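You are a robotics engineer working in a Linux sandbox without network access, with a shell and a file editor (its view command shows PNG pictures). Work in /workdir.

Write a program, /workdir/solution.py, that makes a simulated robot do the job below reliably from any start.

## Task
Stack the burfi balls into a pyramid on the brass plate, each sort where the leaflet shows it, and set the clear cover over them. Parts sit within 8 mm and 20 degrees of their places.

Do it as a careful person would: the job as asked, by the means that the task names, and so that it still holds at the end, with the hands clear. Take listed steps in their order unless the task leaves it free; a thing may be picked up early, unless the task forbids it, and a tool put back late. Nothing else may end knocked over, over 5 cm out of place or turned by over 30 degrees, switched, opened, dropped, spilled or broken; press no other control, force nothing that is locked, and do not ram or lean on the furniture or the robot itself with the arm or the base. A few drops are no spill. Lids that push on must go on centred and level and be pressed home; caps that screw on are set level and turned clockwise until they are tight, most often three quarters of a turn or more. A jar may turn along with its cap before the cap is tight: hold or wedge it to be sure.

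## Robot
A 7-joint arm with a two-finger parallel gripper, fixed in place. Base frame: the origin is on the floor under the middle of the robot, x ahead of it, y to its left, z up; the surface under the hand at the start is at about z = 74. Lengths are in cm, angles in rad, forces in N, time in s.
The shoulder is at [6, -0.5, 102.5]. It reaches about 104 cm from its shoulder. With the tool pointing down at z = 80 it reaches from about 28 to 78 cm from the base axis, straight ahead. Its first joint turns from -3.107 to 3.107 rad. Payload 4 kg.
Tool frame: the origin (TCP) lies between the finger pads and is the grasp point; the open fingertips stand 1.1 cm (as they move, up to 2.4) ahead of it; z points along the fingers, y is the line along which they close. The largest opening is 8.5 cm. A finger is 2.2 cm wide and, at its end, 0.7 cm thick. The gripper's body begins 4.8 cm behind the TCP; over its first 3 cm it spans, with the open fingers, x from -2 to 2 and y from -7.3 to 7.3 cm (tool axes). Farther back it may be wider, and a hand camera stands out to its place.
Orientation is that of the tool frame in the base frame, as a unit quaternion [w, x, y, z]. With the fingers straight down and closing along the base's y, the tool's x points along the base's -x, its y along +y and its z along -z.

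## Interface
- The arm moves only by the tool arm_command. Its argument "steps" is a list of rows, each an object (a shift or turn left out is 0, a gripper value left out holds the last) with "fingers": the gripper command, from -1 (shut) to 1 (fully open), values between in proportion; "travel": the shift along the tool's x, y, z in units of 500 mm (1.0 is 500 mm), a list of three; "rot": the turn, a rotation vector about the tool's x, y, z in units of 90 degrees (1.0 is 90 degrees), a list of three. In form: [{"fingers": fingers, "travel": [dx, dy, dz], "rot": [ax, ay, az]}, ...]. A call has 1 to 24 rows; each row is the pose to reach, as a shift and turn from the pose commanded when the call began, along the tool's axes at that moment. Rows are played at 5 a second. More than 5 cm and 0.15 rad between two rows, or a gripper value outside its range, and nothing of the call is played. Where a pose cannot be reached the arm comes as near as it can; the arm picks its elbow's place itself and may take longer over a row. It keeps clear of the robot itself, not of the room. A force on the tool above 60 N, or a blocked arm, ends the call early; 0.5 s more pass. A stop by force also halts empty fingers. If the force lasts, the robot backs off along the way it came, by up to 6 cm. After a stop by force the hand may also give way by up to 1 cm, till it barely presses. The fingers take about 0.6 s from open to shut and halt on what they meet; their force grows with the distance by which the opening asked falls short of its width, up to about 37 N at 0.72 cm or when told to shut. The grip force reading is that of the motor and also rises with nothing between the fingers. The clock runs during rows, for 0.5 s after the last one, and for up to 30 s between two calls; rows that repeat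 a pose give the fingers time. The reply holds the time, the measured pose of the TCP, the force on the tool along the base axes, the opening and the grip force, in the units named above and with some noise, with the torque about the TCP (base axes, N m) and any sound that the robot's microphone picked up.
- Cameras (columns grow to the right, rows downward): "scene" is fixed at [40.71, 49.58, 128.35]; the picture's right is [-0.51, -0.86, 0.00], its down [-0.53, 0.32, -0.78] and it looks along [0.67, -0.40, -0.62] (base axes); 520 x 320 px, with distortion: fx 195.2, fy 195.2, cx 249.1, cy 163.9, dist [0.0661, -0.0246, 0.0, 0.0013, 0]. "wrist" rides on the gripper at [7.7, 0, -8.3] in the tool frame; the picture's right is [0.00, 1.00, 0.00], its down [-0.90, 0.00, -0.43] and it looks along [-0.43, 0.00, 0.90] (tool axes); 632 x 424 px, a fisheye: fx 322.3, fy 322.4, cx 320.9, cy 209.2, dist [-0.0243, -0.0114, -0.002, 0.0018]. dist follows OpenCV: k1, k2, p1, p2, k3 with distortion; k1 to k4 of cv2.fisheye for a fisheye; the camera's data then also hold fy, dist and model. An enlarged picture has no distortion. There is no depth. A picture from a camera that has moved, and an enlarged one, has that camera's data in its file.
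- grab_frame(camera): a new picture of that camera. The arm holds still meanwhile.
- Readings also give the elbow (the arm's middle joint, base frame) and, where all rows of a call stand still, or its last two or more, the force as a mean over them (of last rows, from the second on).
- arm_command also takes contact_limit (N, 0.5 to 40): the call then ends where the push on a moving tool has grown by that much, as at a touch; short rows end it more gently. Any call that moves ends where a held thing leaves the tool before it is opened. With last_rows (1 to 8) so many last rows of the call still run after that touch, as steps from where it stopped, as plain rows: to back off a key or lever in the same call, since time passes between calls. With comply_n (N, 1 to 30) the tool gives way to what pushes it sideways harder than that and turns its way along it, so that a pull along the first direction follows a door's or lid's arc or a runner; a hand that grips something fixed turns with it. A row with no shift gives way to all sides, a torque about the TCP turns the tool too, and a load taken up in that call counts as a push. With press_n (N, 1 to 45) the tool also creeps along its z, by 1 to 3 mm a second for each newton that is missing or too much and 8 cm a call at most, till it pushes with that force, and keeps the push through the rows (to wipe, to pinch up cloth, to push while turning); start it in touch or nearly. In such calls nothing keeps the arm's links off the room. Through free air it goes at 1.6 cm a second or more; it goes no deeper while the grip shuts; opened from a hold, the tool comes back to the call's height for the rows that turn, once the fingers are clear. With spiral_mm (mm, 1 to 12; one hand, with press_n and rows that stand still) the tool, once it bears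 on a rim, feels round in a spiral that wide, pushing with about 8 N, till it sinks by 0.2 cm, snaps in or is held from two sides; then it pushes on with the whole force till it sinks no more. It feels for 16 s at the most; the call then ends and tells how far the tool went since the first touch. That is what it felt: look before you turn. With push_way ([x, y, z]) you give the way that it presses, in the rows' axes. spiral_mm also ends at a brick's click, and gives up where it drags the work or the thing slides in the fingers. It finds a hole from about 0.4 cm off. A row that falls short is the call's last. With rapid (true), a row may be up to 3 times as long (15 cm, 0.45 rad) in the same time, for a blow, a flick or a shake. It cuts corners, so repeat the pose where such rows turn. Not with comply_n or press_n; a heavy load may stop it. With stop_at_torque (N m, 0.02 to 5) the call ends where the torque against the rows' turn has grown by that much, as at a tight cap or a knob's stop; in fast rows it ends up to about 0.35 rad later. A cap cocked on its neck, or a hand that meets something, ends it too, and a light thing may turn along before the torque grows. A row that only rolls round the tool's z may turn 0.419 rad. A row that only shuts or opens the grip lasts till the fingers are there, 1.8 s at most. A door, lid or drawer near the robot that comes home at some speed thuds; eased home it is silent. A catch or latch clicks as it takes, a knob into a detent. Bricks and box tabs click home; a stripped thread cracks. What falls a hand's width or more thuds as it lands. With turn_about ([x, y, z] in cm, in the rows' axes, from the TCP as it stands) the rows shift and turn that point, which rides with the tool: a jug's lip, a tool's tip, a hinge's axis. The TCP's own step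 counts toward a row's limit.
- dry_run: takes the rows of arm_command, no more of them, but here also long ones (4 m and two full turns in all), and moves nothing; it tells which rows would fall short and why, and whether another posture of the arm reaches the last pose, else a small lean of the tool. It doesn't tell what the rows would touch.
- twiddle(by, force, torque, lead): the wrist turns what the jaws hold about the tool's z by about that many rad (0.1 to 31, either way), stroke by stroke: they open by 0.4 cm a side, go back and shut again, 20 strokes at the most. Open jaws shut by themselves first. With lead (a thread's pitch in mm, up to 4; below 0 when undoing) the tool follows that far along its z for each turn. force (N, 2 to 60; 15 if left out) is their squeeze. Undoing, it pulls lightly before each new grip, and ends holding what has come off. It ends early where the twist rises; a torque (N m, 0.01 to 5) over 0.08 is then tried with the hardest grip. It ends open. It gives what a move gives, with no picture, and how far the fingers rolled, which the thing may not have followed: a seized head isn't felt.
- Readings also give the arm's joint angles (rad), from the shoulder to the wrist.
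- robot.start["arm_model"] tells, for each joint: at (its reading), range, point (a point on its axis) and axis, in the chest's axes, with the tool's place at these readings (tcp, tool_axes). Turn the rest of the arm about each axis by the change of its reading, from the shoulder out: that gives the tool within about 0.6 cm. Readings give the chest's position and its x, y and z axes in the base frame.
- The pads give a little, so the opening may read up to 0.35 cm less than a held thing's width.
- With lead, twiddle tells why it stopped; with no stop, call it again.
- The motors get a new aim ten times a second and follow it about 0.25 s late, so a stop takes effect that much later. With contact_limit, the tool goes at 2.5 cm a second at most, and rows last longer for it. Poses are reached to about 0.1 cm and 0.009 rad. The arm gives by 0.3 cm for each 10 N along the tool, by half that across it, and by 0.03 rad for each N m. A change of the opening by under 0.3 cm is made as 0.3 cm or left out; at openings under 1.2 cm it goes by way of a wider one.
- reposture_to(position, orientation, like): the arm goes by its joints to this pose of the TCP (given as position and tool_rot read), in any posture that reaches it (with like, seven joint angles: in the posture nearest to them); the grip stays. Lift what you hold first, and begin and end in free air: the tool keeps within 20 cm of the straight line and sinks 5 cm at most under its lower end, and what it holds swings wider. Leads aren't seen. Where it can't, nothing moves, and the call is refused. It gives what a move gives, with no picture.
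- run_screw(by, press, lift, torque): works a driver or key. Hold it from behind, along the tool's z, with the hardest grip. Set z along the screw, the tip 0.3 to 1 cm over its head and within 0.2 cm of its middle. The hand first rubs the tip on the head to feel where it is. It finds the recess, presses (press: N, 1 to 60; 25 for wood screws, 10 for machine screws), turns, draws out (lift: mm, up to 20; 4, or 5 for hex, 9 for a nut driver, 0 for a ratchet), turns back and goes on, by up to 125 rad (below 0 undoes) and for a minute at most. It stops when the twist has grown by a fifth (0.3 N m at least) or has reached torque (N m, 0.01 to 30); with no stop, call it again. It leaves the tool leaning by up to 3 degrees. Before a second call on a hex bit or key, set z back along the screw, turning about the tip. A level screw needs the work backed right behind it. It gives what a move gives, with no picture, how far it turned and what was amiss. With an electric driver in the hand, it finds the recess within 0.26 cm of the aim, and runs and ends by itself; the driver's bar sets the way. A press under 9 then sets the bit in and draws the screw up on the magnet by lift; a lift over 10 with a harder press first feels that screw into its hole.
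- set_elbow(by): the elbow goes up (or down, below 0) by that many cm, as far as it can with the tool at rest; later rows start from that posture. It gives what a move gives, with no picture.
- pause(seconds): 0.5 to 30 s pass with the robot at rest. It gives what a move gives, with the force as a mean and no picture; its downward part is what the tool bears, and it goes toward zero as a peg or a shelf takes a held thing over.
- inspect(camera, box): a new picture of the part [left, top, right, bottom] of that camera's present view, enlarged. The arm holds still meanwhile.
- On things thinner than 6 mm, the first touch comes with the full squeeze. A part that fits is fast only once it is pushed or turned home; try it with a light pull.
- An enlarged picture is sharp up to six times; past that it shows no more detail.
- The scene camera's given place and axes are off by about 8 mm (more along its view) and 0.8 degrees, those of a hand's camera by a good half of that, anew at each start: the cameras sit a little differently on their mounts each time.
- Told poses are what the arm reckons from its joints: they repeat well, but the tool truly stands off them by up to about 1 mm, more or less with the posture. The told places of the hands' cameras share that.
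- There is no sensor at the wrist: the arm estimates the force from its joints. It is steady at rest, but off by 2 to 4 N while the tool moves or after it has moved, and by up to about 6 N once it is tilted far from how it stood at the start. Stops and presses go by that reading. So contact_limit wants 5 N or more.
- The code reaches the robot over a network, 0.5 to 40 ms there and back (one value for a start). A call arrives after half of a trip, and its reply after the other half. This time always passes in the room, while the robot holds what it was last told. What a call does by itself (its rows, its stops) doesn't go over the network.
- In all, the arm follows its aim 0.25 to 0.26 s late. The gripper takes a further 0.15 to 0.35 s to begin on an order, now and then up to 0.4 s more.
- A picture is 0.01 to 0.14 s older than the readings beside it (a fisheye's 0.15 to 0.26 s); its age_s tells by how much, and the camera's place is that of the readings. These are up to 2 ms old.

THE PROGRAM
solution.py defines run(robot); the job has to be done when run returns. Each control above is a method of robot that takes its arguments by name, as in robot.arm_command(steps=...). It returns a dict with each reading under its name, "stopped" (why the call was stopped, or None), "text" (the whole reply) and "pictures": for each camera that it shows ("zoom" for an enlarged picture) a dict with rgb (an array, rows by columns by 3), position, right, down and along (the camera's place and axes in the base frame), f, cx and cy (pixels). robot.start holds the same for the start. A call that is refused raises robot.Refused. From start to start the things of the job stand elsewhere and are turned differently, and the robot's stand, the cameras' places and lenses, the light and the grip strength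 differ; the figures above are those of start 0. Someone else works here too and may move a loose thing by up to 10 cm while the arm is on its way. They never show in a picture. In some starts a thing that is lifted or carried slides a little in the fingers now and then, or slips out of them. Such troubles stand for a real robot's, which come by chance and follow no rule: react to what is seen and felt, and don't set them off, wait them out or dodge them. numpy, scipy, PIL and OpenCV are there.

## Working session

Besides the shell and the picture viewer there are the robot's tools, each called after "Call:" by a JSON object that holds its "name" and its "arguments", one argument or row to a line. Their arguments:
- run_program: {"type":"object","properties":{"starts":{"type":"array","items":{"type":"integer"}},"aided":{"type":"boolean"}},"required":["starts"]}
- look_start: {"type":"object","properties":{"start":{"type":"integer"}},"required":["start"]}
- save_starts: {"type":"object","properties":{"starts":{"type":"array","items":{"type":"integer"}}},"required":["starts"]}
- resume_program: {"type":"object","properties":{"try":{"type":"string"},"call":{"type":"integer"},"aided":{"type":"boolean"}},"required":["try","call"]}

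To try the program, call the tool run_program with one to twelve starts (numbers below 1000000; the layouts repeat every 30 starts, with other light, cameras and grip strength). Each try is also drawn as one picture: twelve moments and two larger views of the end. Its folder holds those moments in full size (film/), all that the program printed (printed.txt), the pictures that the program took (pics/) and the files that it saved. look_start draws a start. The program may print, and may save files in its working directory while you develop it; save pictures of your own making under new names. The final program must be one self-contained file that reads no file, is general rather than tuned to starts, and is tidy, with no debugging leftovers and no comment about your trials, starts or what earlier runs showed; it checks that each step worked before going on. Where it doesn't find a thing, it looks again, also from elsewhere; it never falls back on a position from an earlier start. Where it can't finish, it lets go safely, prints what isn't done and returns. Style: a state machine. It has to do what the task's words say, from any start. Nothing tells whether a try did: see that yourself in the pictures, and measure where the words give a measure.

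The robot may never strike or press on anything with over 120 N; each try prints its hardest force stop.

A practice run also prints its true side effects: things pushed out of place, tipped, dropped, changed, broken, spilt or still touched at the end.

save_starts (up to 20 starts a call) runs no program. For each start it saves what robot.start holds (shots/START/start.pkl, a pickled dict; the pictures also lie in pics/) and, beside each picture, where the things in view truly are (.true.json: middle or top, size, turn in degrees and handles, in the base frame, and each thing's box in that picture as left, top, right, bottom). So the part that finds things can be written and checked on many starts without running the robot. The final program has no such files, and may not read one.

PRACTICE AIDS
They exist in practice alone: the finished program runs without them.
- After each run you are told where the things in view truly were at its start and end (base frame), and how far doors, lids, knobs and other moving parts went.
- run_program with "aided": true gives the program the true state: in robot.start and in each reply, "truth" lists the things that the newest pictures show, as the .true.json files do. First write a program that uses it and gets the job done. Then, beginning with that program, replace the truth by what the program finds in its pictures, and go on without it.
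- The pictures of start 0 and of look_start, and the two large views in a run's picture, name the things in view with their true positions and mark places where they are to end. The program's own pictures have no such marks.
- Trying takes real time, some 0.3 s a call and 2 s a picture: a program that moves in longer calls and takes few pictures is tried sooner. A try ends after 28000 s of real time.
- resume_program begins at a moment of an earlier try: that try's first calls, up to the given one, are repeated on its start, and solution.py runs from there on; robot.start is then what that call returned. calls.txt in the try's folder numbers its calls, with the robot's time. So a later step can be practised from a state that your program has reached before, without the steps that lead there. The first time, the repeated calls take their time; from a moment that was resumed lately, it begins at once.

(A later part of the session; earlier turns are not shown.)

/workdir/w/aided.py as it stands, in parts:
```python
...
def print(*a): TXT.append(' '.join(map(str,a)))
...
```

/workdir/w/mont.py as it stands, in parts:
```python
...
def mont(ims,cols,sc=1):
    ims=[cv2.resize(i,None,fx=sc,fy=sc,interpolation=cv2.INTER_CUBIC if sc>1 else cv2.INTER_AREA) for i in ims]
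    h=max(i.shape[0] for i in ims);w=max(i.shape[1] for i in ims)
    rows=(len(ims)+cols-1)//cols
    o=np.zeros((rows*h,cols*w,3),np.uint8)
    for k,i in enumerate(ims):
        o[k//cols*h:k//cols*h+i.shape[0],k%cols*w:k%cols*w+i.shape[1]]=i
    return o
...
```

```bash
cd /workdir; ls; ls w runs; cat w/aided.py
```

```text
pics
runs
shots
solution.py
start0
w
runs:
002_start1
003_start2
004_start2
005_start2
006_start0
007_start1
007_start11
007_start3
007_start4
007_start5
007_start6
008_start10
008_start12
008_start13
008_start14
008_start15
008_start16
008_start17
008_start18
008_start19
008_start7
008_start8
008_start9

w:
a.png
aided.py
b.png
cal.py
common.py
e1.py
e2.py
lib.py
m_scene_0.png
m_scene_12.png
m_wrist_0.png
m_wrist_12.png
mont.py
show.py
top.py
view.py
x2.pkl
import pickle
from collections import namedtuple
import numpy as np
from scipy.spatial.transform import Rotation
np.set_printoptions(precision=2,suppress=True,linewidth=200)
TABLE=74.0; RADIUS=1.6; PITCH=3.59; REST=TABLE+2.0
RISE=np.sqrt(4*RADIUS**2-PITCH**2/2)
UP=np.array([0,0,1.])
SLOTS=([('peanut',i,j,0) for i,j in [(0,0),(1,0),(-1,0),(0,1),(0,-1)]]
      +[('sesame',i,j,0) for i,j in [(1,1),(1,-1),(-1,1),(-1,-1)]]
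      +[('peanut',i,j,1) for i,j in [(.5,.5),(-.5,-.5),(.5,-.5),(-.5,.5)]]+[('coconut',0,0,2)])
class Pose(namedtuple('Pose','pos yaw lean')):
    @property
    def rot(self):
        c,s=np.cos(self.yaw),np.sin(self.yaw)
        return Rotation.from_rotvec([self.lean[1],-self.lean[0],0]).as_matrix()@np.array([[c,s,0],[s,-c,0],[0,0,-1.]])
    def shifted(self,by): return self._replace(pos=self.pos+by)
def tip(gap): return 1.1-4.4+np.sqrt(5.75**2-(3.7-(8.5-gap)/2)**2)
class Arm:
    def __init__(self,robot):
        self.robot=robot; self.reply=robot.start; self.gap=8.5; self.yaw=np.pi
        m=robot.start['arm_model']; o=np.array(robot.start['chest position'])
        self.shoulder=o+m['point'][0]*np.array([1,1,0])
    @property
    def pose(self):
        w,x,y,z=self.reply['tool_rot']; R=Rotation.from_quat([x,y,z,w]).as_matrix()
        d=R[:,2]; lean=d[:2]/np.sinc(np.arccos(min(1,-d[2]))/np.pi)
        X=Rotation.from_rotvec([-lean[1],lean[0],0]).apply(R[:,0])
        yaw=self.yaw+(np.arctan2(X[1],X[0])-self.yaw+np.pi)%(2*np.pi)-np.pi
        return Pose(np.array(self.reply['position'],float),yaw,lean)
    def bearing(self,p): return np.arctan2(p[1]-self.shoulder[1],p[0]-self.shoulder[0])
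    def lean_for(self,p):
        d=p-self.shoulder; r=np.hypot(d[0],d[1]); t=np.linspace(0,.9,91)
        ok=np.hypot(r-31*np.sin(t),d[2]+31*np.cos(t))<72
        return d[:2]/r*t[np.argmax(ok) if ok.any() else -1]
    def facing(self,p,turn): 
        p=np.array(p,float); return Pose(p,self.bearing(p)+turn,self.lean_for(p))
    def move(self,*goals,gap=None,speed=18.,hold=1,**kw):
        self.gap=self.gap if gap is None else gap
        way=np.array([np.r_[g.pos,g.yaw,g.lean] for g in (self.pose,)+goals])
        d=np.diff(way,axis=0)
        cost=np.maximum(np.linalg.norm(d[:,:3],axis=1)/(speed/5),(abs(d[:,3])+np.linalg.norm(d[:,4:],axis=1))/.125)+1e-6
        path=[]
        for a,b,c in zip(way,way[1:],cost):
            n=int(np.ceil(c))+(2 if c>1.5 else 0)
            v=np.ones(n); 
            if c>1.5: v[[0,-1]]=.4
            path+=[a+(b-a)*f for f in np.cumsum(v)/v.sum()]
        path+=[path[-1]]*hold
        base=self.pose
        for i in range(0,len(path),24):
            ps=[Pose(x[:3],x[3],x[4:]) for x in path[i:i+24]]; B=base.rot
            rows=[dict(fingers=self.gap/4.25-1,travel=(B.T@(p.pos-base.pos)/50).tolist(),rot=(Rotation.from_matrix(B.T@p.rot).as_rotvec()/(np.pi/2)).tolist()) for p in ps]
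            self.reply=self.robot.arm_command(steps=rows,**kw); base=ps[-1]; self.yaw=base.yaw
            if self.reply['stopped']:
                print('  STOP',self.reply['time'],self.reply['stopped'],self.pose.pos,self.reply['wrist_force'],self.reply['grip_width']); return False
        e=np.linalg.norm(self.pose.pos-goals[-1].pos)
        if e>.2: print('  OFF',self.pose.pos-goals[-1].pos)
        return True
    def grip(self,gap):
        self.gap=gap
        self.reply=self.robot.arm_command(steps=[dict(fingers=gap/4.25-1)]*3)
        if self.reply['stopped']: print('  STOP grip',self.reply['stopped'])
        return self.reply['grip_width']
    def unfold(self,pose):
        q=Rotation.from_matrix(pose.rot).as_quat(); b=self.bearing(pose.pos)
        self.reply=self.robot.reposture_to(position=pose.pos.tolist(),orientation=[q[3],q[0],q[1],q[2]],like=[b,.3,0,1.5,0,1.3,pose.yaw-b]); self.yaw=pose.yaw
def pad_points(gap):
    x,y,z=np.meshgrid(np.linspace(-1.1,1.1,9),gap/2+np.array([0,.25,.5,.75]),tip(3.2)-np.array([0,.3,.6,1,1.5]))
    P=np.c_[x.ravel(),y.ravel(),z.ravel()]
    return np.vstack([P,P*[1,-1,1]])
def room(P,balls,plate):
    d=P[...,2]-(TABLE+1.4 if plate else TABLE+1.2)
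    for b in balls:
        e=P-b; e[...,2]=np.maximum(e[...,2],0)
        d=np.minimum(d,np.linalg.norm(e,axis=-1)-RADIUS)
    return d.min(-1)
def slot_place(pl,k):
    _,i,j,l=SLOTS[k]; c,s=np.cos(pl[2]),np.sin(pl[2])
    return np.array([pl[0]+PITCH*(c*i-s*j),pl[1]+PITCH*(s*i+c*j),REST+RISE*l])
def plan_release(arm,place,balls,holds):
    lean=arm.lean_for(place+UP*9); b=arm.bearing(place); best=None
    pts=np.vstack([pad_points(3.2),pad_points(3.9)])
    near=[x for x in balls if np.linalg.norm(x-place)<6]
    drops=np.arange(.1,2,.05)
    for turn in np.radians(np.arange(-15,166,3)):
        R=Pose(place,b+turn,lean).rot
        for h in holds:
            P=place+(pts-h)@R.T
            side=room(P+UP*.3,[x for x in near if x[2]>place[2]-1],True) 
            ok=room(P[None]+drops[:,None,None]*UP,near,True)>.12
            drop=drops[np.argmax(ok)] if ok.any() else 9
            side=min([np.hypot(*(P-x).T[:2]).min()-RADIUS for x in near if x[2]>place[2]-1],default=1)
            cost=drop+2*max(0,.45-side)+.6*abs(h[0])+.05*abs(turn-2.1)
            if best is None or cost<best[0]: best=(cost,Pose(place+UP*drop-R@h,b+turn,lean),h,drop,side)
    print('  release',np.degrees(best[1].yaw-b).round(),best[2],round(best[3],2),round(best[4],2))
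    return best[1],best[2]
def plan_grasp(arm,ball,balls,hold,want):
    lean=arm.lean_for(ball+UP*9); b=arm.bearing(ball); best=None
    pts=pad_points(4.3)
    for turn in np.radians(np.arange(90,161,5)):
        p=Pose(ball,b+turn,lean); p=p.shifted(-p.rot@hold)
        r=room(p.pos+pts@p.rot.T,[x for x in balls if .5<np.linalg.norm(x-ball)<8],False)
        cost=3*max(0,.1-r)+.1*abs(p.yaw-want)
        if best is None or cost<best[0]: best=(cost,p,r)
    print('  grasp',np.degrees(best[1].yaw-b).round(),'lean',np.degrees(np.linalg.norm(lean)).round(),round(best[2],2))
    return best[1]
LOG=[];TXT=[]
def print(*a): TXT.append(' '.join(map(str,a)))
def run(robot):
    try: job(robot)
    finally:
        pickle.dump(LOG,open('log.pkl','wb'));open('notes.txt','w').write('\n'.join(TXT)+'\n')
def job(robot):
    arm=Arm(robot); W={}
    def look(tag,**kw):
        r=robot.grab_frame(camera='wrist'); T=r['truth']; T=T['things'] if isinstance(T,dict) else T
        LOG.append(dict(tag=tag,pic=r['pictures']['wrist'],truth=T,state={k:v for k,v in arm.reply.items() if k not in('pictures','truth','text')},**kw))
        for t in T:
            n=t['name'].split()[0]
            if n in('brass','clear'):
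                new=np.r_[t['centre'][:2],np.radians((t['yaw']+45)%90-45)] if n=='brass' else np.array(t['centre'])
                if n in W and np.linalg.norm(new[:2]-W[n][:2])>.15 and tag[:2]!='cv': print('MOVED',n,W[n],new,tag,arm.reply['time'])
                W[n]=new
        return [(t['name'].split()[0],np.array(t['centre'])) for t in T if 'ball' in t['name']]
    arm.unfold(arm.facing([48,0,104],1.6))
    seen=[]
    def survey():
        seen.clear()
        for y in (-28,5,35):
            arm.move(arm.facing([57,y,100],2.7),gap=8.5,hold=2)
            for s,p in look('survey'):
                if all(np.linalg.norm(p-q)>1 for _,q in seen): seen.append((s,p))
    survey()
    for turn,z in [(2.8,95),(2.8,84),(1.3,84),(-.2,84),(1.3,92)]:
        arm.move(arm.facing([*W['brass'][:2],z],turn),hold=2); look('cal')
    k=0;fails=0
    while k<14 and fails<6:
        sort=SLOTS[k][0]; done=[slot_place(W['brass'],i) for i in range(k)]
        free=[p for s,p in seen if s==sort and all(np.linalg.norm(p-q)>1 for q in done)]
        if not free: print('none free');fails+=1;survey();continue
        ball=min(free,key=lambda p:np.linalg.norm(p[:2]-W['brass'][:2]))
        print('slot',k,sort,ball,'t',arm.reply['time'],arm.reply['joint angles'])
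        rel,hold=plan_release(arm,slot_place(W['brass'],k),done,[np.array([x,0,tip(3.2)-.65]) for x in(0,-.45,.45)])
        g=plan_grasp(arm,ball,[p for _,p in seen],hold,rel.yaw)
        arm.move(g.shifted(UP*7),gap=4.3,hold=2); B=look('hover',k=k,ball=ball)
        c=[p for s,p in B if s==sort and np.linalg.norm(p-ball)<.3]
        if not c: print('BALL MOVED',ball,B);fails+=1;survey();continue
        arm.move(g.shifted(UP*2.5),speed=12,hold=0); arm.move(g,speed=2.5,hold=2,contact_limit=6)
        B=look('at',k=k,ball=ball)
        if not [p for s,p in B if s==sort and np.linalg.norm(p-ball)<.3]:
            print('BALL MOVED LATE',ball,B);fails+=1;arm.move(g.shifted(UP*8));survey();continue
        w=arm.grip(2.6); gf=arm.reply['gripper_force']
        seen[:]=[(s,p) for s,p in seen if p is not ball]
        def inhand(B):
            p=arm.pose; c=min([q for _,q in B],key=lambda q:np.linalg.norm(q-p.pos),default=np.zeros(3)); return p.rot.T@(c-p.pos)
        h0=inhand(look('gripped',k=k))
        over=rel.shifted(UP*6.5)
        z=max(over.pos[2],g.pos[2]+7)
        ok=arm.move(g.shifted(UP*(z-g.pos[2])),over.shifted(UP*(z-over.pos[2])),speed=12,hold=2)
        B=look('over',k=k); h=inhand(B); print('  w',w,gf,'hold',h0,h,arm.reply['grip_width'])
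        if not ok or np.linalg.norm(h-hold)>1.2:
            print('LOST',B);fails+=1;arm.move(arm.pose.shifted(UP*5),gap=8.5);survey();print(seen);continue
        if np.linalg.norm(h-h0)>.15: print('SLID',h-h0)
        done=[slot_place(W['brass'],i) for i in range(k)]
        rel,_=plan_release(arm,slot_place(W['brass'],k),done,[h if np.linalg.norm(h-h0)>.15 else hold])
        ok=arm.move(rel.shifted(UP*6.5),rel.shifted(UP*2.2),speed=10,hold=2)
        B=look('near',k=k);h2=inhand(B)
        if not ok or np.linalg.norm(h2-hold)>1.2:
            print('LOST near',B);fails+=1;arm.move(arm.pose.shifted(UP*8),gap=8.5);survey();print(seen);continue
        if np.linalg.norm(h2-h)>.15: print('SLID near',h2-h)
        arm.move(rel,speed=2.5,hold=1,contact_limit=6)
        e=arm.pose.pos-rel.pos
        arm.grip(3.9)
        arm.move(rel.shifted(UP*3),speed=6,hold=2);look('left',k=k)
        arm.move(rel.shifted(UP*8),gap=6,hold=2);B=look('after',k=k)
        errs=[min([q for _,q in B],key=lambda q:np.linalg.norm(q-p))-p for p in [slot_place(W['brass'],i) for i in range(k+1)]]
        print('  placed e',e,'err',errs[-1],'worst',np.round(np.linalg.norm(errs,axis=1),1))
        if k in(4,8,10,12,13):
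            for turn in (.2,1.5,2.8):
                arm.move(arm.facing([*W['brass'][:2],90],turn),gap=8.5,hold=2); look('check',k=k)
        k+=1
    for attempt in range(3):
        cv=W['clear'].copy()
        arm.move(arm.pose.shifted(UP*(98-arm.pose.pos[2])))
        arm.move(arm.facing([min(cv[0],62),cv[1],98],1.5),gap=8.5,hold=2);look('coverfar')
        cv=W['clear'].copy(); knob=np.r_[cv[:2],TABLE+12.2]
        lean=arm.lean_for(knob+UP*5); t=np.linalg.norm(lean)
        g=Pose(knob,arm.bearing(knob),lean)
        g=g.shifted(-UP*.9-g.rot[:,2]*(tip(2.6)-(1.2-1.1*np.sin(t))/np.cos(t)))
        print('cover',cv,np.degrees(t),g.pos)
        arm.move(g.shifted(-g.rot[:,2]*7),gap=5.5,hold=2);look('coverhover')
        if np.linalg.norm(W['clear']-cv)>.2: continue
        arm.move(g.shifted(-g.rot[:,2]*2.5),hold=0);arm.move(g,speed=2.5,hold=2,contact_limit=6);look('coverat')
        print('  w',arm.grip(0),arm.reply['gripper_force'],arm.pose.pos-g.pos);look('cvgrip')
        pl=W['brass']; 
        def at(x,y,z):
            p=np.array([x,y,0.]);b=arm.bearing(p);q=Pose(p,b,t*np.array([np.cos(b),np.sin(b)]))
            return q._replace(pos=np.array([x,y,z])-q.rot@(g.rot.T@(knob-g.pos)))
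        x=min(cv[0],pl[0])-3; hi=knob[2]+9.5
        arm.move(g.shifted(UP*3),speed=8,hold=2);look('cvlift');print('  ',W['clear'],arm.pose.pos)
        ok=arm.move(at(x,cv[1],hi),speed=10,hold=2);look('cvback');print('  ',W['clear'],arm.pose.pos)
        ok=ok and arm.move(at(pl[0],pl[1],hi),speed=10,hold=2);look('cvover');print('  ',W['clear'],arm.pose.pos,W['brass'],arm.reply['joint angles'])
        if not ok: print('COVER LOST');arm.grip(8.5);continue
        pl=W['brass']
        arm.move(at(pl[0],pl[1],knob[2]+2.5),speed=6,hold=2);look('cvnear');print('  ',W['clear'])
        arm.move(at(pl[0],pl[1],knob[2]+.3),speed=2,hold=2,contact_limit=6);look('cvdown');print('  ',W['clear'],arm.reply['wrist_force'])
        arm.grip(5.5)
        p=arm.pose;arm.move(p.shifted(-p.rot[:,2]*7),speed=8,hold=2);look('cvdone');print('  ',W['clear'],W['brass'])
        arm.move(arm.facing([pl[0],pl[1],100],1.5),gap=8.5,hold=2);look('cvdone')
        break
    print('END',arm.reply['time'])
```

```bash
cd /workdir; cat w/view.py; cat w/cal.py; cat w/common.py; cat w/mont.py
```

```text
import numpy as np, cv2
from scipy.spatial.transform import Rotation as Rot
from scipy.optimize import least_squares
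from scipy.ndimage import map_coordinates
np.set_printoptions(precision=3,suppress=True,linewidth=200)
class V:
    def __init__(s,pic,m=np.zeros(6)):
        s.pic=pic;s.rgb=pic['rgb'].astype(np.float32);s.set(m)
    def set(s,m):
        p=s.pic;A=np.array([p['right'],p['down'],p['along']]).T
        u,_,vt=np.linalg.svd(A);A=u@vt
        s.o=p['position']+A@m[:3];s.A=A@Rot.from_rotvec(m[3:6]).as_matrix();return s
    def proj(s,X):
        p=s.pic;c=(np.asarray(X)-s.o)@s.A
        if p.get('model')=='fisheye':
            r=np.hypot(c[...,0],c[...,1])+1e-9;t=np.arctan2(r,c[...,2]);k=p['dist'];t2=t*t
            g=t*(1+t2*(k[0]+t2*(k[1]+t2*(k[2]+t2*k[3]))))/r
        elif p.get('model')=='radial':
            k=p['dist'];r2=(c[...,0]**2+c[...,1]**2)/c[...,2]**2
            g=(1+k[0]*r2+k[1]*r2*r2)/c[...,2]
        else: g=1/c[...,2]
        return np.stack([p['cx']+p['f']*g*c[...,0],p['cy']+p.get('fy',p['f'])*g*c[...,1]],-1)
    def ray(s,uv):
        p=s.pic;uv=np.asarray(uv,float);x=(uv[...,0]-p['cx'])/p['f'];y=(uv[...,1]-p['cy'])/p.get('fy',p['f'])
        if p.get('model')=='fisheye':
            td=np.hypot(x,y)+1e-9;t=td.copy();k=p['dist']
            for _ in range(8):
                t2=t*t;t=td/(1+t2*(k[0]+t2*(k[1]+t2*(k[2]+t2*k[3]))))
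            d=np.stack([x/td*np.sin(t),y/td*np.sin(t),np.cos(t)],-1)
        else:
            d=np.stack([x,y,np.ones_like(x)],-1);d/=np.linalg.norm(d,axis=-1,keepdims=True)
        return d@s.A.T
    def at(s,uv,z):
        d=s.ray(uv);return s.o+d*((z-s.o[2])/d[...,2])[...,None]
    def samp(s,img,X):
        uv=s.proj(X).astype(np.float32);sh=uv.shape[:-1]
        uv=uv.reshape(-1,sh[-1],2)
        o=cv2.remap(img,uv[...,0],uv[...,1],cv2.INTER_LINEAR)
        return o.reshape(sh+img.shape[2:])
    def top(s,c,z,half,px,img=None):
        g=np.arange(-half,half+1e-6,px);X=np.stack(np.broadcast_arrays(c[0]-g[:,None],c[1]-g[None,:],z),-1)
        return s.samp(s.rgb if img is None else img,X)
import sys,pickle;sys.path.insert(0,'w')
from view import *
from mont import mont
from lib import quat2R
L=pickle.load(open('runs/005_start2/log.pkl','rb'))
for l in L[:9]:
    R=l['cmd'][1];Rm=quat2R(l['state']['tool_rot']);p=l['pic']
    print(Rm.T@(p['position']-l['state']['position']),Rm.T@p['along'],Rm.T@p['right'])
vs=[V(L[i]['pic']) for i in list(range(9))+[11]]
x=np.r_[np.zeros(6),57.9,-7.6,np.radians(2),3.4,1.7,75.5]
G=np.array([(i,j) for i in(-1,0,1) for j in(-1,0,1)],float)
ang=np.radians(np.arange(0,360,3))
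def cups(x):
    c,s=np.cos(x[8]),np.sin(x[8]);return x[6:8]+G@np.array([[c,s],[-s,c]])*x[9]
for it in range(5):
    obs=[]
    for v in vs:
        v.set(x[:6]);red=v.rgb[...,0]-1.25*v.rgb[...,1]
        C=cups(x);w=[.9,.5,.3,.3,.3][it];rr=x[10]+np.linspace(-w,w,31)
        for k,c in enumerate(C):
            u=np.c_[np.cos(ang),np.sin(ang)]
            P=c+u[:,None]*rr[None,:,None];X=np.dstack([P,np.full(P.shape[:2],x[11])])
            ok=np.sort(np.linalg.norm(P[:,-1,None]-C,axis=-1),1)
            oth=np.delete(np.linalg.norm(P[:,-1,None]-C,axis=-1),k,1).min(1)>x[10]+.2
            pr=v.samp(red,X);lo=pr[:,-4:].mean(1);hi=pr[:,:6].mean(1)
            f=np.clip((pr-lo[:,None])/(hi-lo+1e-6)[:,None],0,1).mean(1)
            good=oth&(hi-lo>20)
            e=c+u*(rr[0]+f*2*w)[:,None]
            obs.append((v,k,v.proj(np.c_[e,np.full(len(e),x[11])])[good]))
    def res(y):
        C=cups(y);o=[]
        for v in vs:v.set(y[:6])
        for v,k,uv in obs:o.append(np.linalg.norm(v.at(uv,y[11])[:,:2]-C[k],axis=1)-y[10])
        return np.r_[np.concatenate(o),(y[11]-75.5)*.3]
    r=least_squares(res,x,loss='soft_l1',f_scale=.05,x_scale=[1,1,1,.03,.03,.03,1,1,.1,1,1,1]);x=r.x
    print(x,np.degrees(x[3:6]),np.degrees(x[8]),r.fun.std())
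pickle.dump(x,open('w/x2.pkl','wb'))
cv2.imwrite('w/a.png',mont([v.set(x[:6]).top(x[6:8],75.5,11,.04)[...,::-1].astype(np.uint8) for v in [vs[0],vs[1],vs[3],vs[5],vs[8],vs[9]]],3))
import json,pickle,numpy as np
def truth(s):
    T={}
    for c in ['scene','wrist']:
        for t in json.load(open(f'/workdir/shots/{s}/pics/000_{c}.true.json'))['things']:
            T[(t['name'],tuple(t['centre']))]=t
    return list(T.values())
def start(s): return pickle.load(open(f'/workdir/shots/{s}/start.pkl','rb'))
import pickle,sys,cv2,numpy as np
def mont(ims,cols,sc=1):
    ims=[cv2.resize(i,None,fx=sc,fy=sc,interpolation=cv2.INTER_CUBIC if sc>1 else cv2.INTER_AREA) for i in ims]
    h=max(i.shape[0] for i in ims);w=max(i.shape[1] for i in ims)
    rows=(len(ims)+cols-1)//cols
    o=np.zeros((rows*h,cols*w,3),np.uint8)
    for k,i in enumerate(ims):
        o[k//cols*h:k//cols*h+i.shape[0],k%cols*w:k%cols*w+i.shape[1]]=i
    return o
if __name__=='__main__':
  for cam in ['scene','wrist']:
    for b in range(0,20,12):
        ims=[pickle.load(open(f'shots/{s}/start.pkl','rb'))['pictures'][cam]['rgb'][:,:,::-1] for s in range(b,min(b+12,20))]
        cv2.imwrite(f'w/m_{cam}_{b}.png',mont(ims,3))
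```

```bash
cd /workdir; cat > w/lg.py <<'E'
import pickle,glob,numpy as np,sys
sys.path.insert(0,'/workdir/w')
from mont import mont
import cv2
np.set_printoptions(precision=3,suppress=True,linewidth=200)
def rundir(s):
    return sorted(glob.glob(f'/workdir/runs/00[678]_start{s}'))[0]
def log(s): return pickle.load(open(rundir(s)+'/log.pkl','rb'))
STARTS=[0,1,3,4,5,6,7,8,9,10,11,12,13,14,15,16,17,18,19]
def save(ims,cols,sc=1,name='a'):
    cv2.imwrite(f'/workdir/w/{name}.png',mont([np.clip(i,0,255).astype(np.uint8)[...,::-1] for i in ims],cols,sc))
E
cat > w/t.py <<'E'
from lg import *
L=log(0)
print([(i,l['tag']) for i,l in enumerate(L)][:30])
print(L[0]['truth'][:3]); print(L[0]['state']); print({k:v for k,v in L[0]['pic'].items() if k!='rgb'})
save([l['pic']['rgb'] for l in L[:9]],3)
E
cd w; python t.py
```

```text
[(0, 'survey'), (1, 'survey'), (2, 'survey'), (3, 'cal'), (4, 'cal'), (5, 'cal'), (6, 'cal'), (7, 'cal'), (8, 'hover'), (9, 'at'), (10, 'gripped'), (11, 'over'), (12, 'near'), (13, 'left'), (14, 'after'), (15, 'hover'), (16, 'at'), (17, 'gripped'), (18, 'over'), (19, 'near'), (20, 'left'), (21, 'after'), (22, 'hover'), (23, 'at'), (24, 'gripped'), (25, 'over'), (26, 'near'), (27, 'left'), (28, 'after'), (29, 'hover')]
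[{'name': 'brass plate', 'centre': [57.1, 5.5, 74.8], 'size': [19.6, 19.6, 1.6], 'yaw': -90.0, 'tilt': 0, 'foot_top_z': [74.0, 75.6]}, {'name': 'peanut burfi ball', 'centre': [56.6, 35.8, 76.0], 'size': [3.2, 3.2, 3.2], 'yaw': 102.0, 'tilt': 0, 'foot_top_z': [74.4, 77.6]}, {'name': 'peanut burfi ball', 'centre': [62.1, 36.7, 76.0], 'size': [3.2, 3.2, 3.2], 'yaw': 54.0, 'tilt': 0, 'foot_top_z': [74.4, 77.6]}]
{'stopped': None, 'time': 15.5, 'position': [57.01, -28.02, 99.86], 'tool_rot': [-0.002, 0.454, 0.891, 0.0], 'wrist_force': [-0.1, 0.2, 0.3], 'mean force': [0.28, 0.38, -0.15], 'torque': [0.0, -0.03, 0.13], 'grip_width': 8.52, 'gripper_force': 0.1, 'joint angles': [-0.534, 0.703, -0.065, 0.991, 0.042, 1.452, 2.679], 'elbow': [29.11, -14.3, 134.61], "joints allow a turn about the tool's z of": [6.283, -0.524], 'chest position': [0.01, -0.01, 102.49], 'chest axes': [[1.0, 0.0, 0.0], [0.0, 1.0, 0.0], [0.0, 0.0, 1.0]]}
{'position': array([ 52.58, -21.86, 108.26]), 'right': array([ 0.809,  0.588, -0.001]), 'down': array([ 0.532, -0.731,  0.428]), 'along': array([ 0.25 , -0.347, -0.904]), 'f': 322.3, 'cx': 320.9, 'cy': 209.2, 'fy': 322.4, 'dist': array([-0.024, -0.011, -0.002,  0.002]), 'model': 'fisheye', 'age_s': 0.209}
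```

View /workdir/w/a.png

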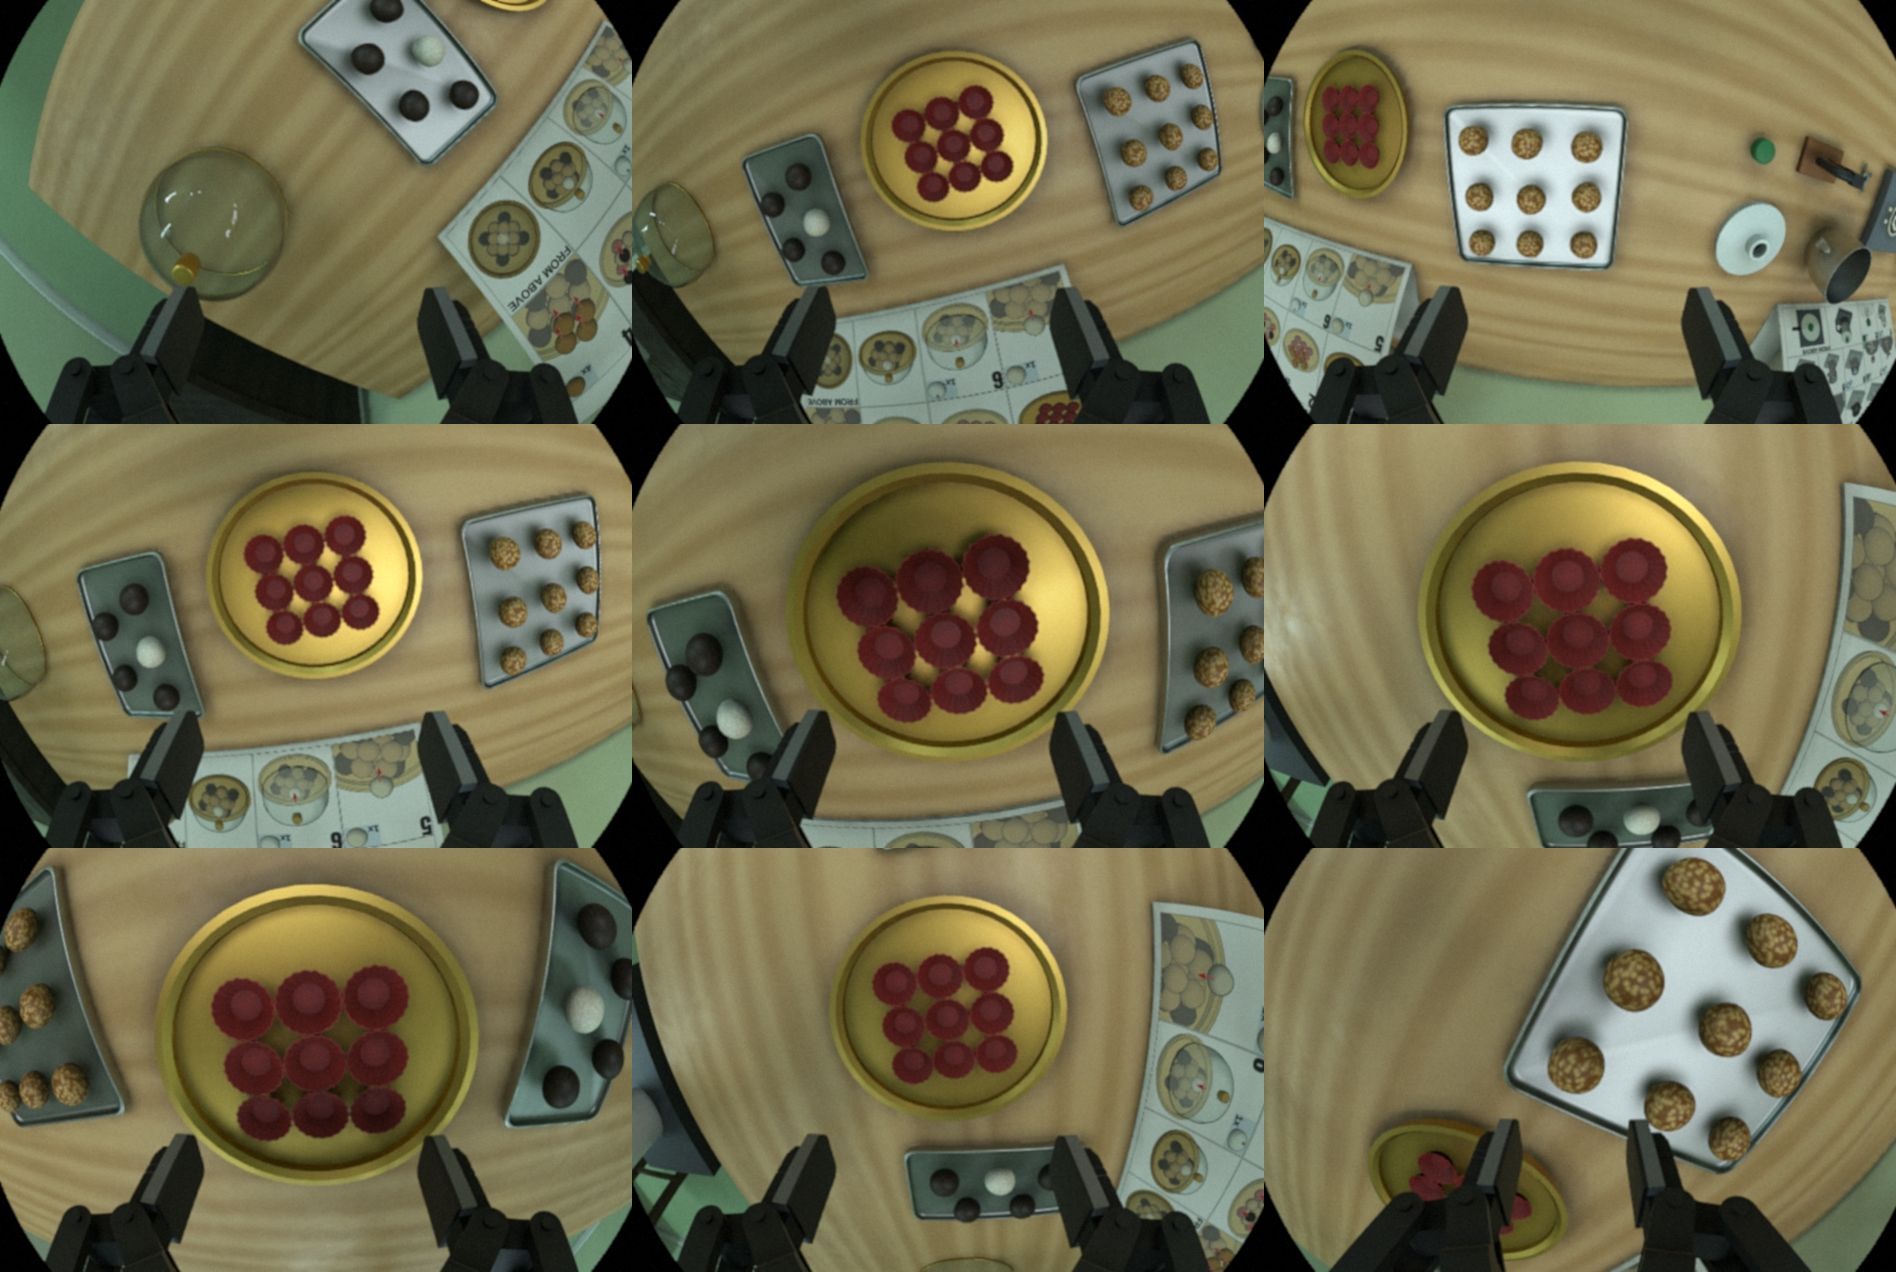

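```bash
cd /workdir/w; cat > t.py <<'E'
from lg import *
L=log(6)
ims=[l['pic']['rgb'] for l in L if l.get('k')==11 and l['tag']!='check']+[l['pic']['rgb'] for l in L if l.get('k')==13 and l['tag'] in('at','near','after','check')][:5]
save(ims,3)
E
python t.py
```

```text
(no output)
```

View /workdir/w/a.png

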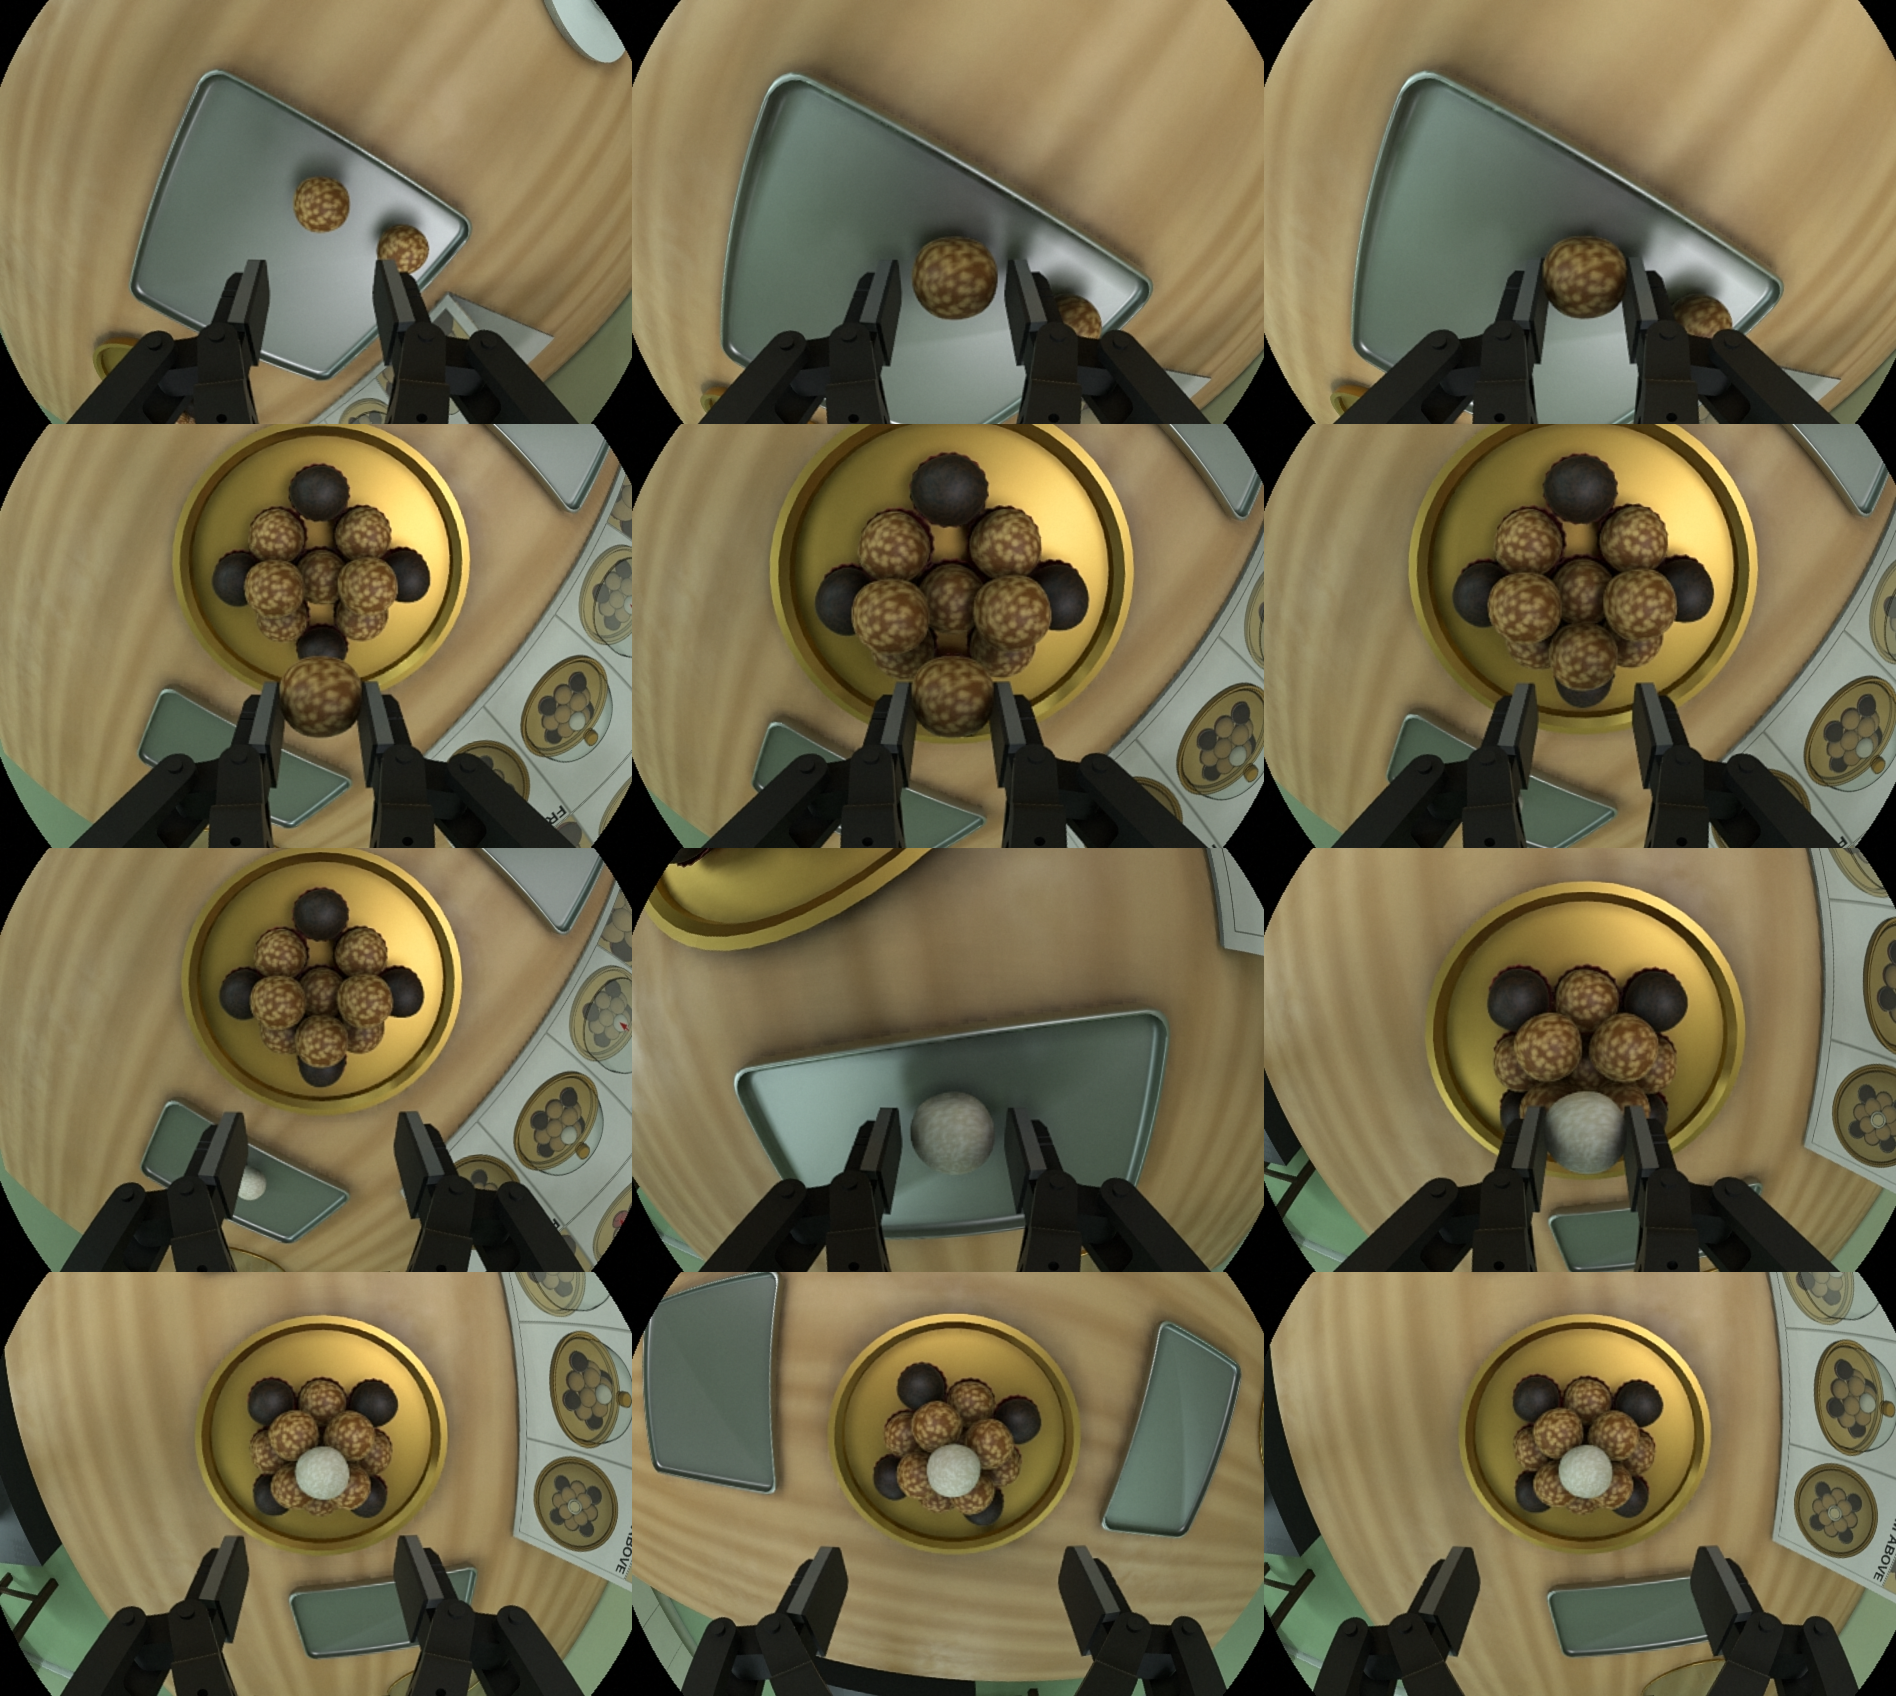

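```bash
cd /workdir/w; cat > t.py <<'E'
from lg import *
ims=[]
for s in STARTS:
    L=log(s); ims.append(L[1]['pic']['rgb'])
    print(s,[ (round(L[1]['pic'][k],1)) for k in('f','fy','cx','cy')],L[1]['pic']['dist'],L[1]['pic']['rgb'].shape)
save(ims,4,.75)
E
python t.py
```

```text
0 [322.3, 322.4, 320.9, 209.2] [-0.024 -0.011 -0.002  0.002] (424, 632, 3)
1 [322.3, 322.4, 320.9, 209.2] [-0.024 -0.011 -0.002  0.002] (424, 632, 3)
3 [322.3, 322.4, 320.9, 209.2] [-0.024 -0.011 -0.002  0.002] (424, 632, 3)
4 [322.3, 322.4, 320.9, 209.2] [-0.024 -0.011 -0.002  0.002] (424, 632, 3)
5 [322.3, 322.4, 320.9, 209.2] [-0.024 -0.011 -0.002  0.002] (424, 632, 3)
6 [322.3, 322.4, 320.9, 209.2] [-0.024 -0.011 -0.002  0.002] (424, 632, 3)
7 [322.3, 322.4, 320.9, 209.2] [-0.024 -0.011 -0.002  0.002] (424, 632, 3)
8 [322.3, 322.4, 320.9, 209.2] [-0.024 -0.011 -0.002  0.002] (424, 632, 3)
9 [322.3, 322.4, 320.9, 209.2] [-0.024 -0.011 -0.002  0.002] (424, 632, 3)
10 [322.3, 322.4, 320.9, 209.2] [-0.024 -0.011 -0.002  0.002] (424, 632, 3)
11 [322.3, 322.4, 320.9, 209.2] [-0.024 -0.011 -0.002  0.002] (424, 632, 3)
12 [322.3, 322.4, 320.9, 209.2] [-0.024 -0.011 -0.002  0.002] (424, 632, 3)
13 [322.3, 322.4, 320.9, 209.2] [-0.024 -0.011 -0.002  0.002] (424, 632, 3)
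14 [322.3, 322.4, 320.9, 209.2] [-0.024 -0.011 -0.002  0.002] (424, 632, 3)
15 [322.3, 322.4, 320.9, 209.2] [-0.024 -0.011 -0.002  0.002] (424, 632, 3)
16 [322.3, 322.4, 320.9, 209.2] [-0.024 -0.011 -0.002  0.002] (424, 632, 3)
17 [322.3, 322.4, 320.9, 209.2] [-0.024 -0.011 -0.002  0.002] (424, 632, 3)
18 [322.3, 322.4, 320.9, 209.2] [-0.024 -0.011 -0.002  0.002] (424, 632, 3)
19 [322.3, 322.4, 320.9, 209.2] [-0.024 -0.011 -0.002  0.002] (424, 632, 3)
```

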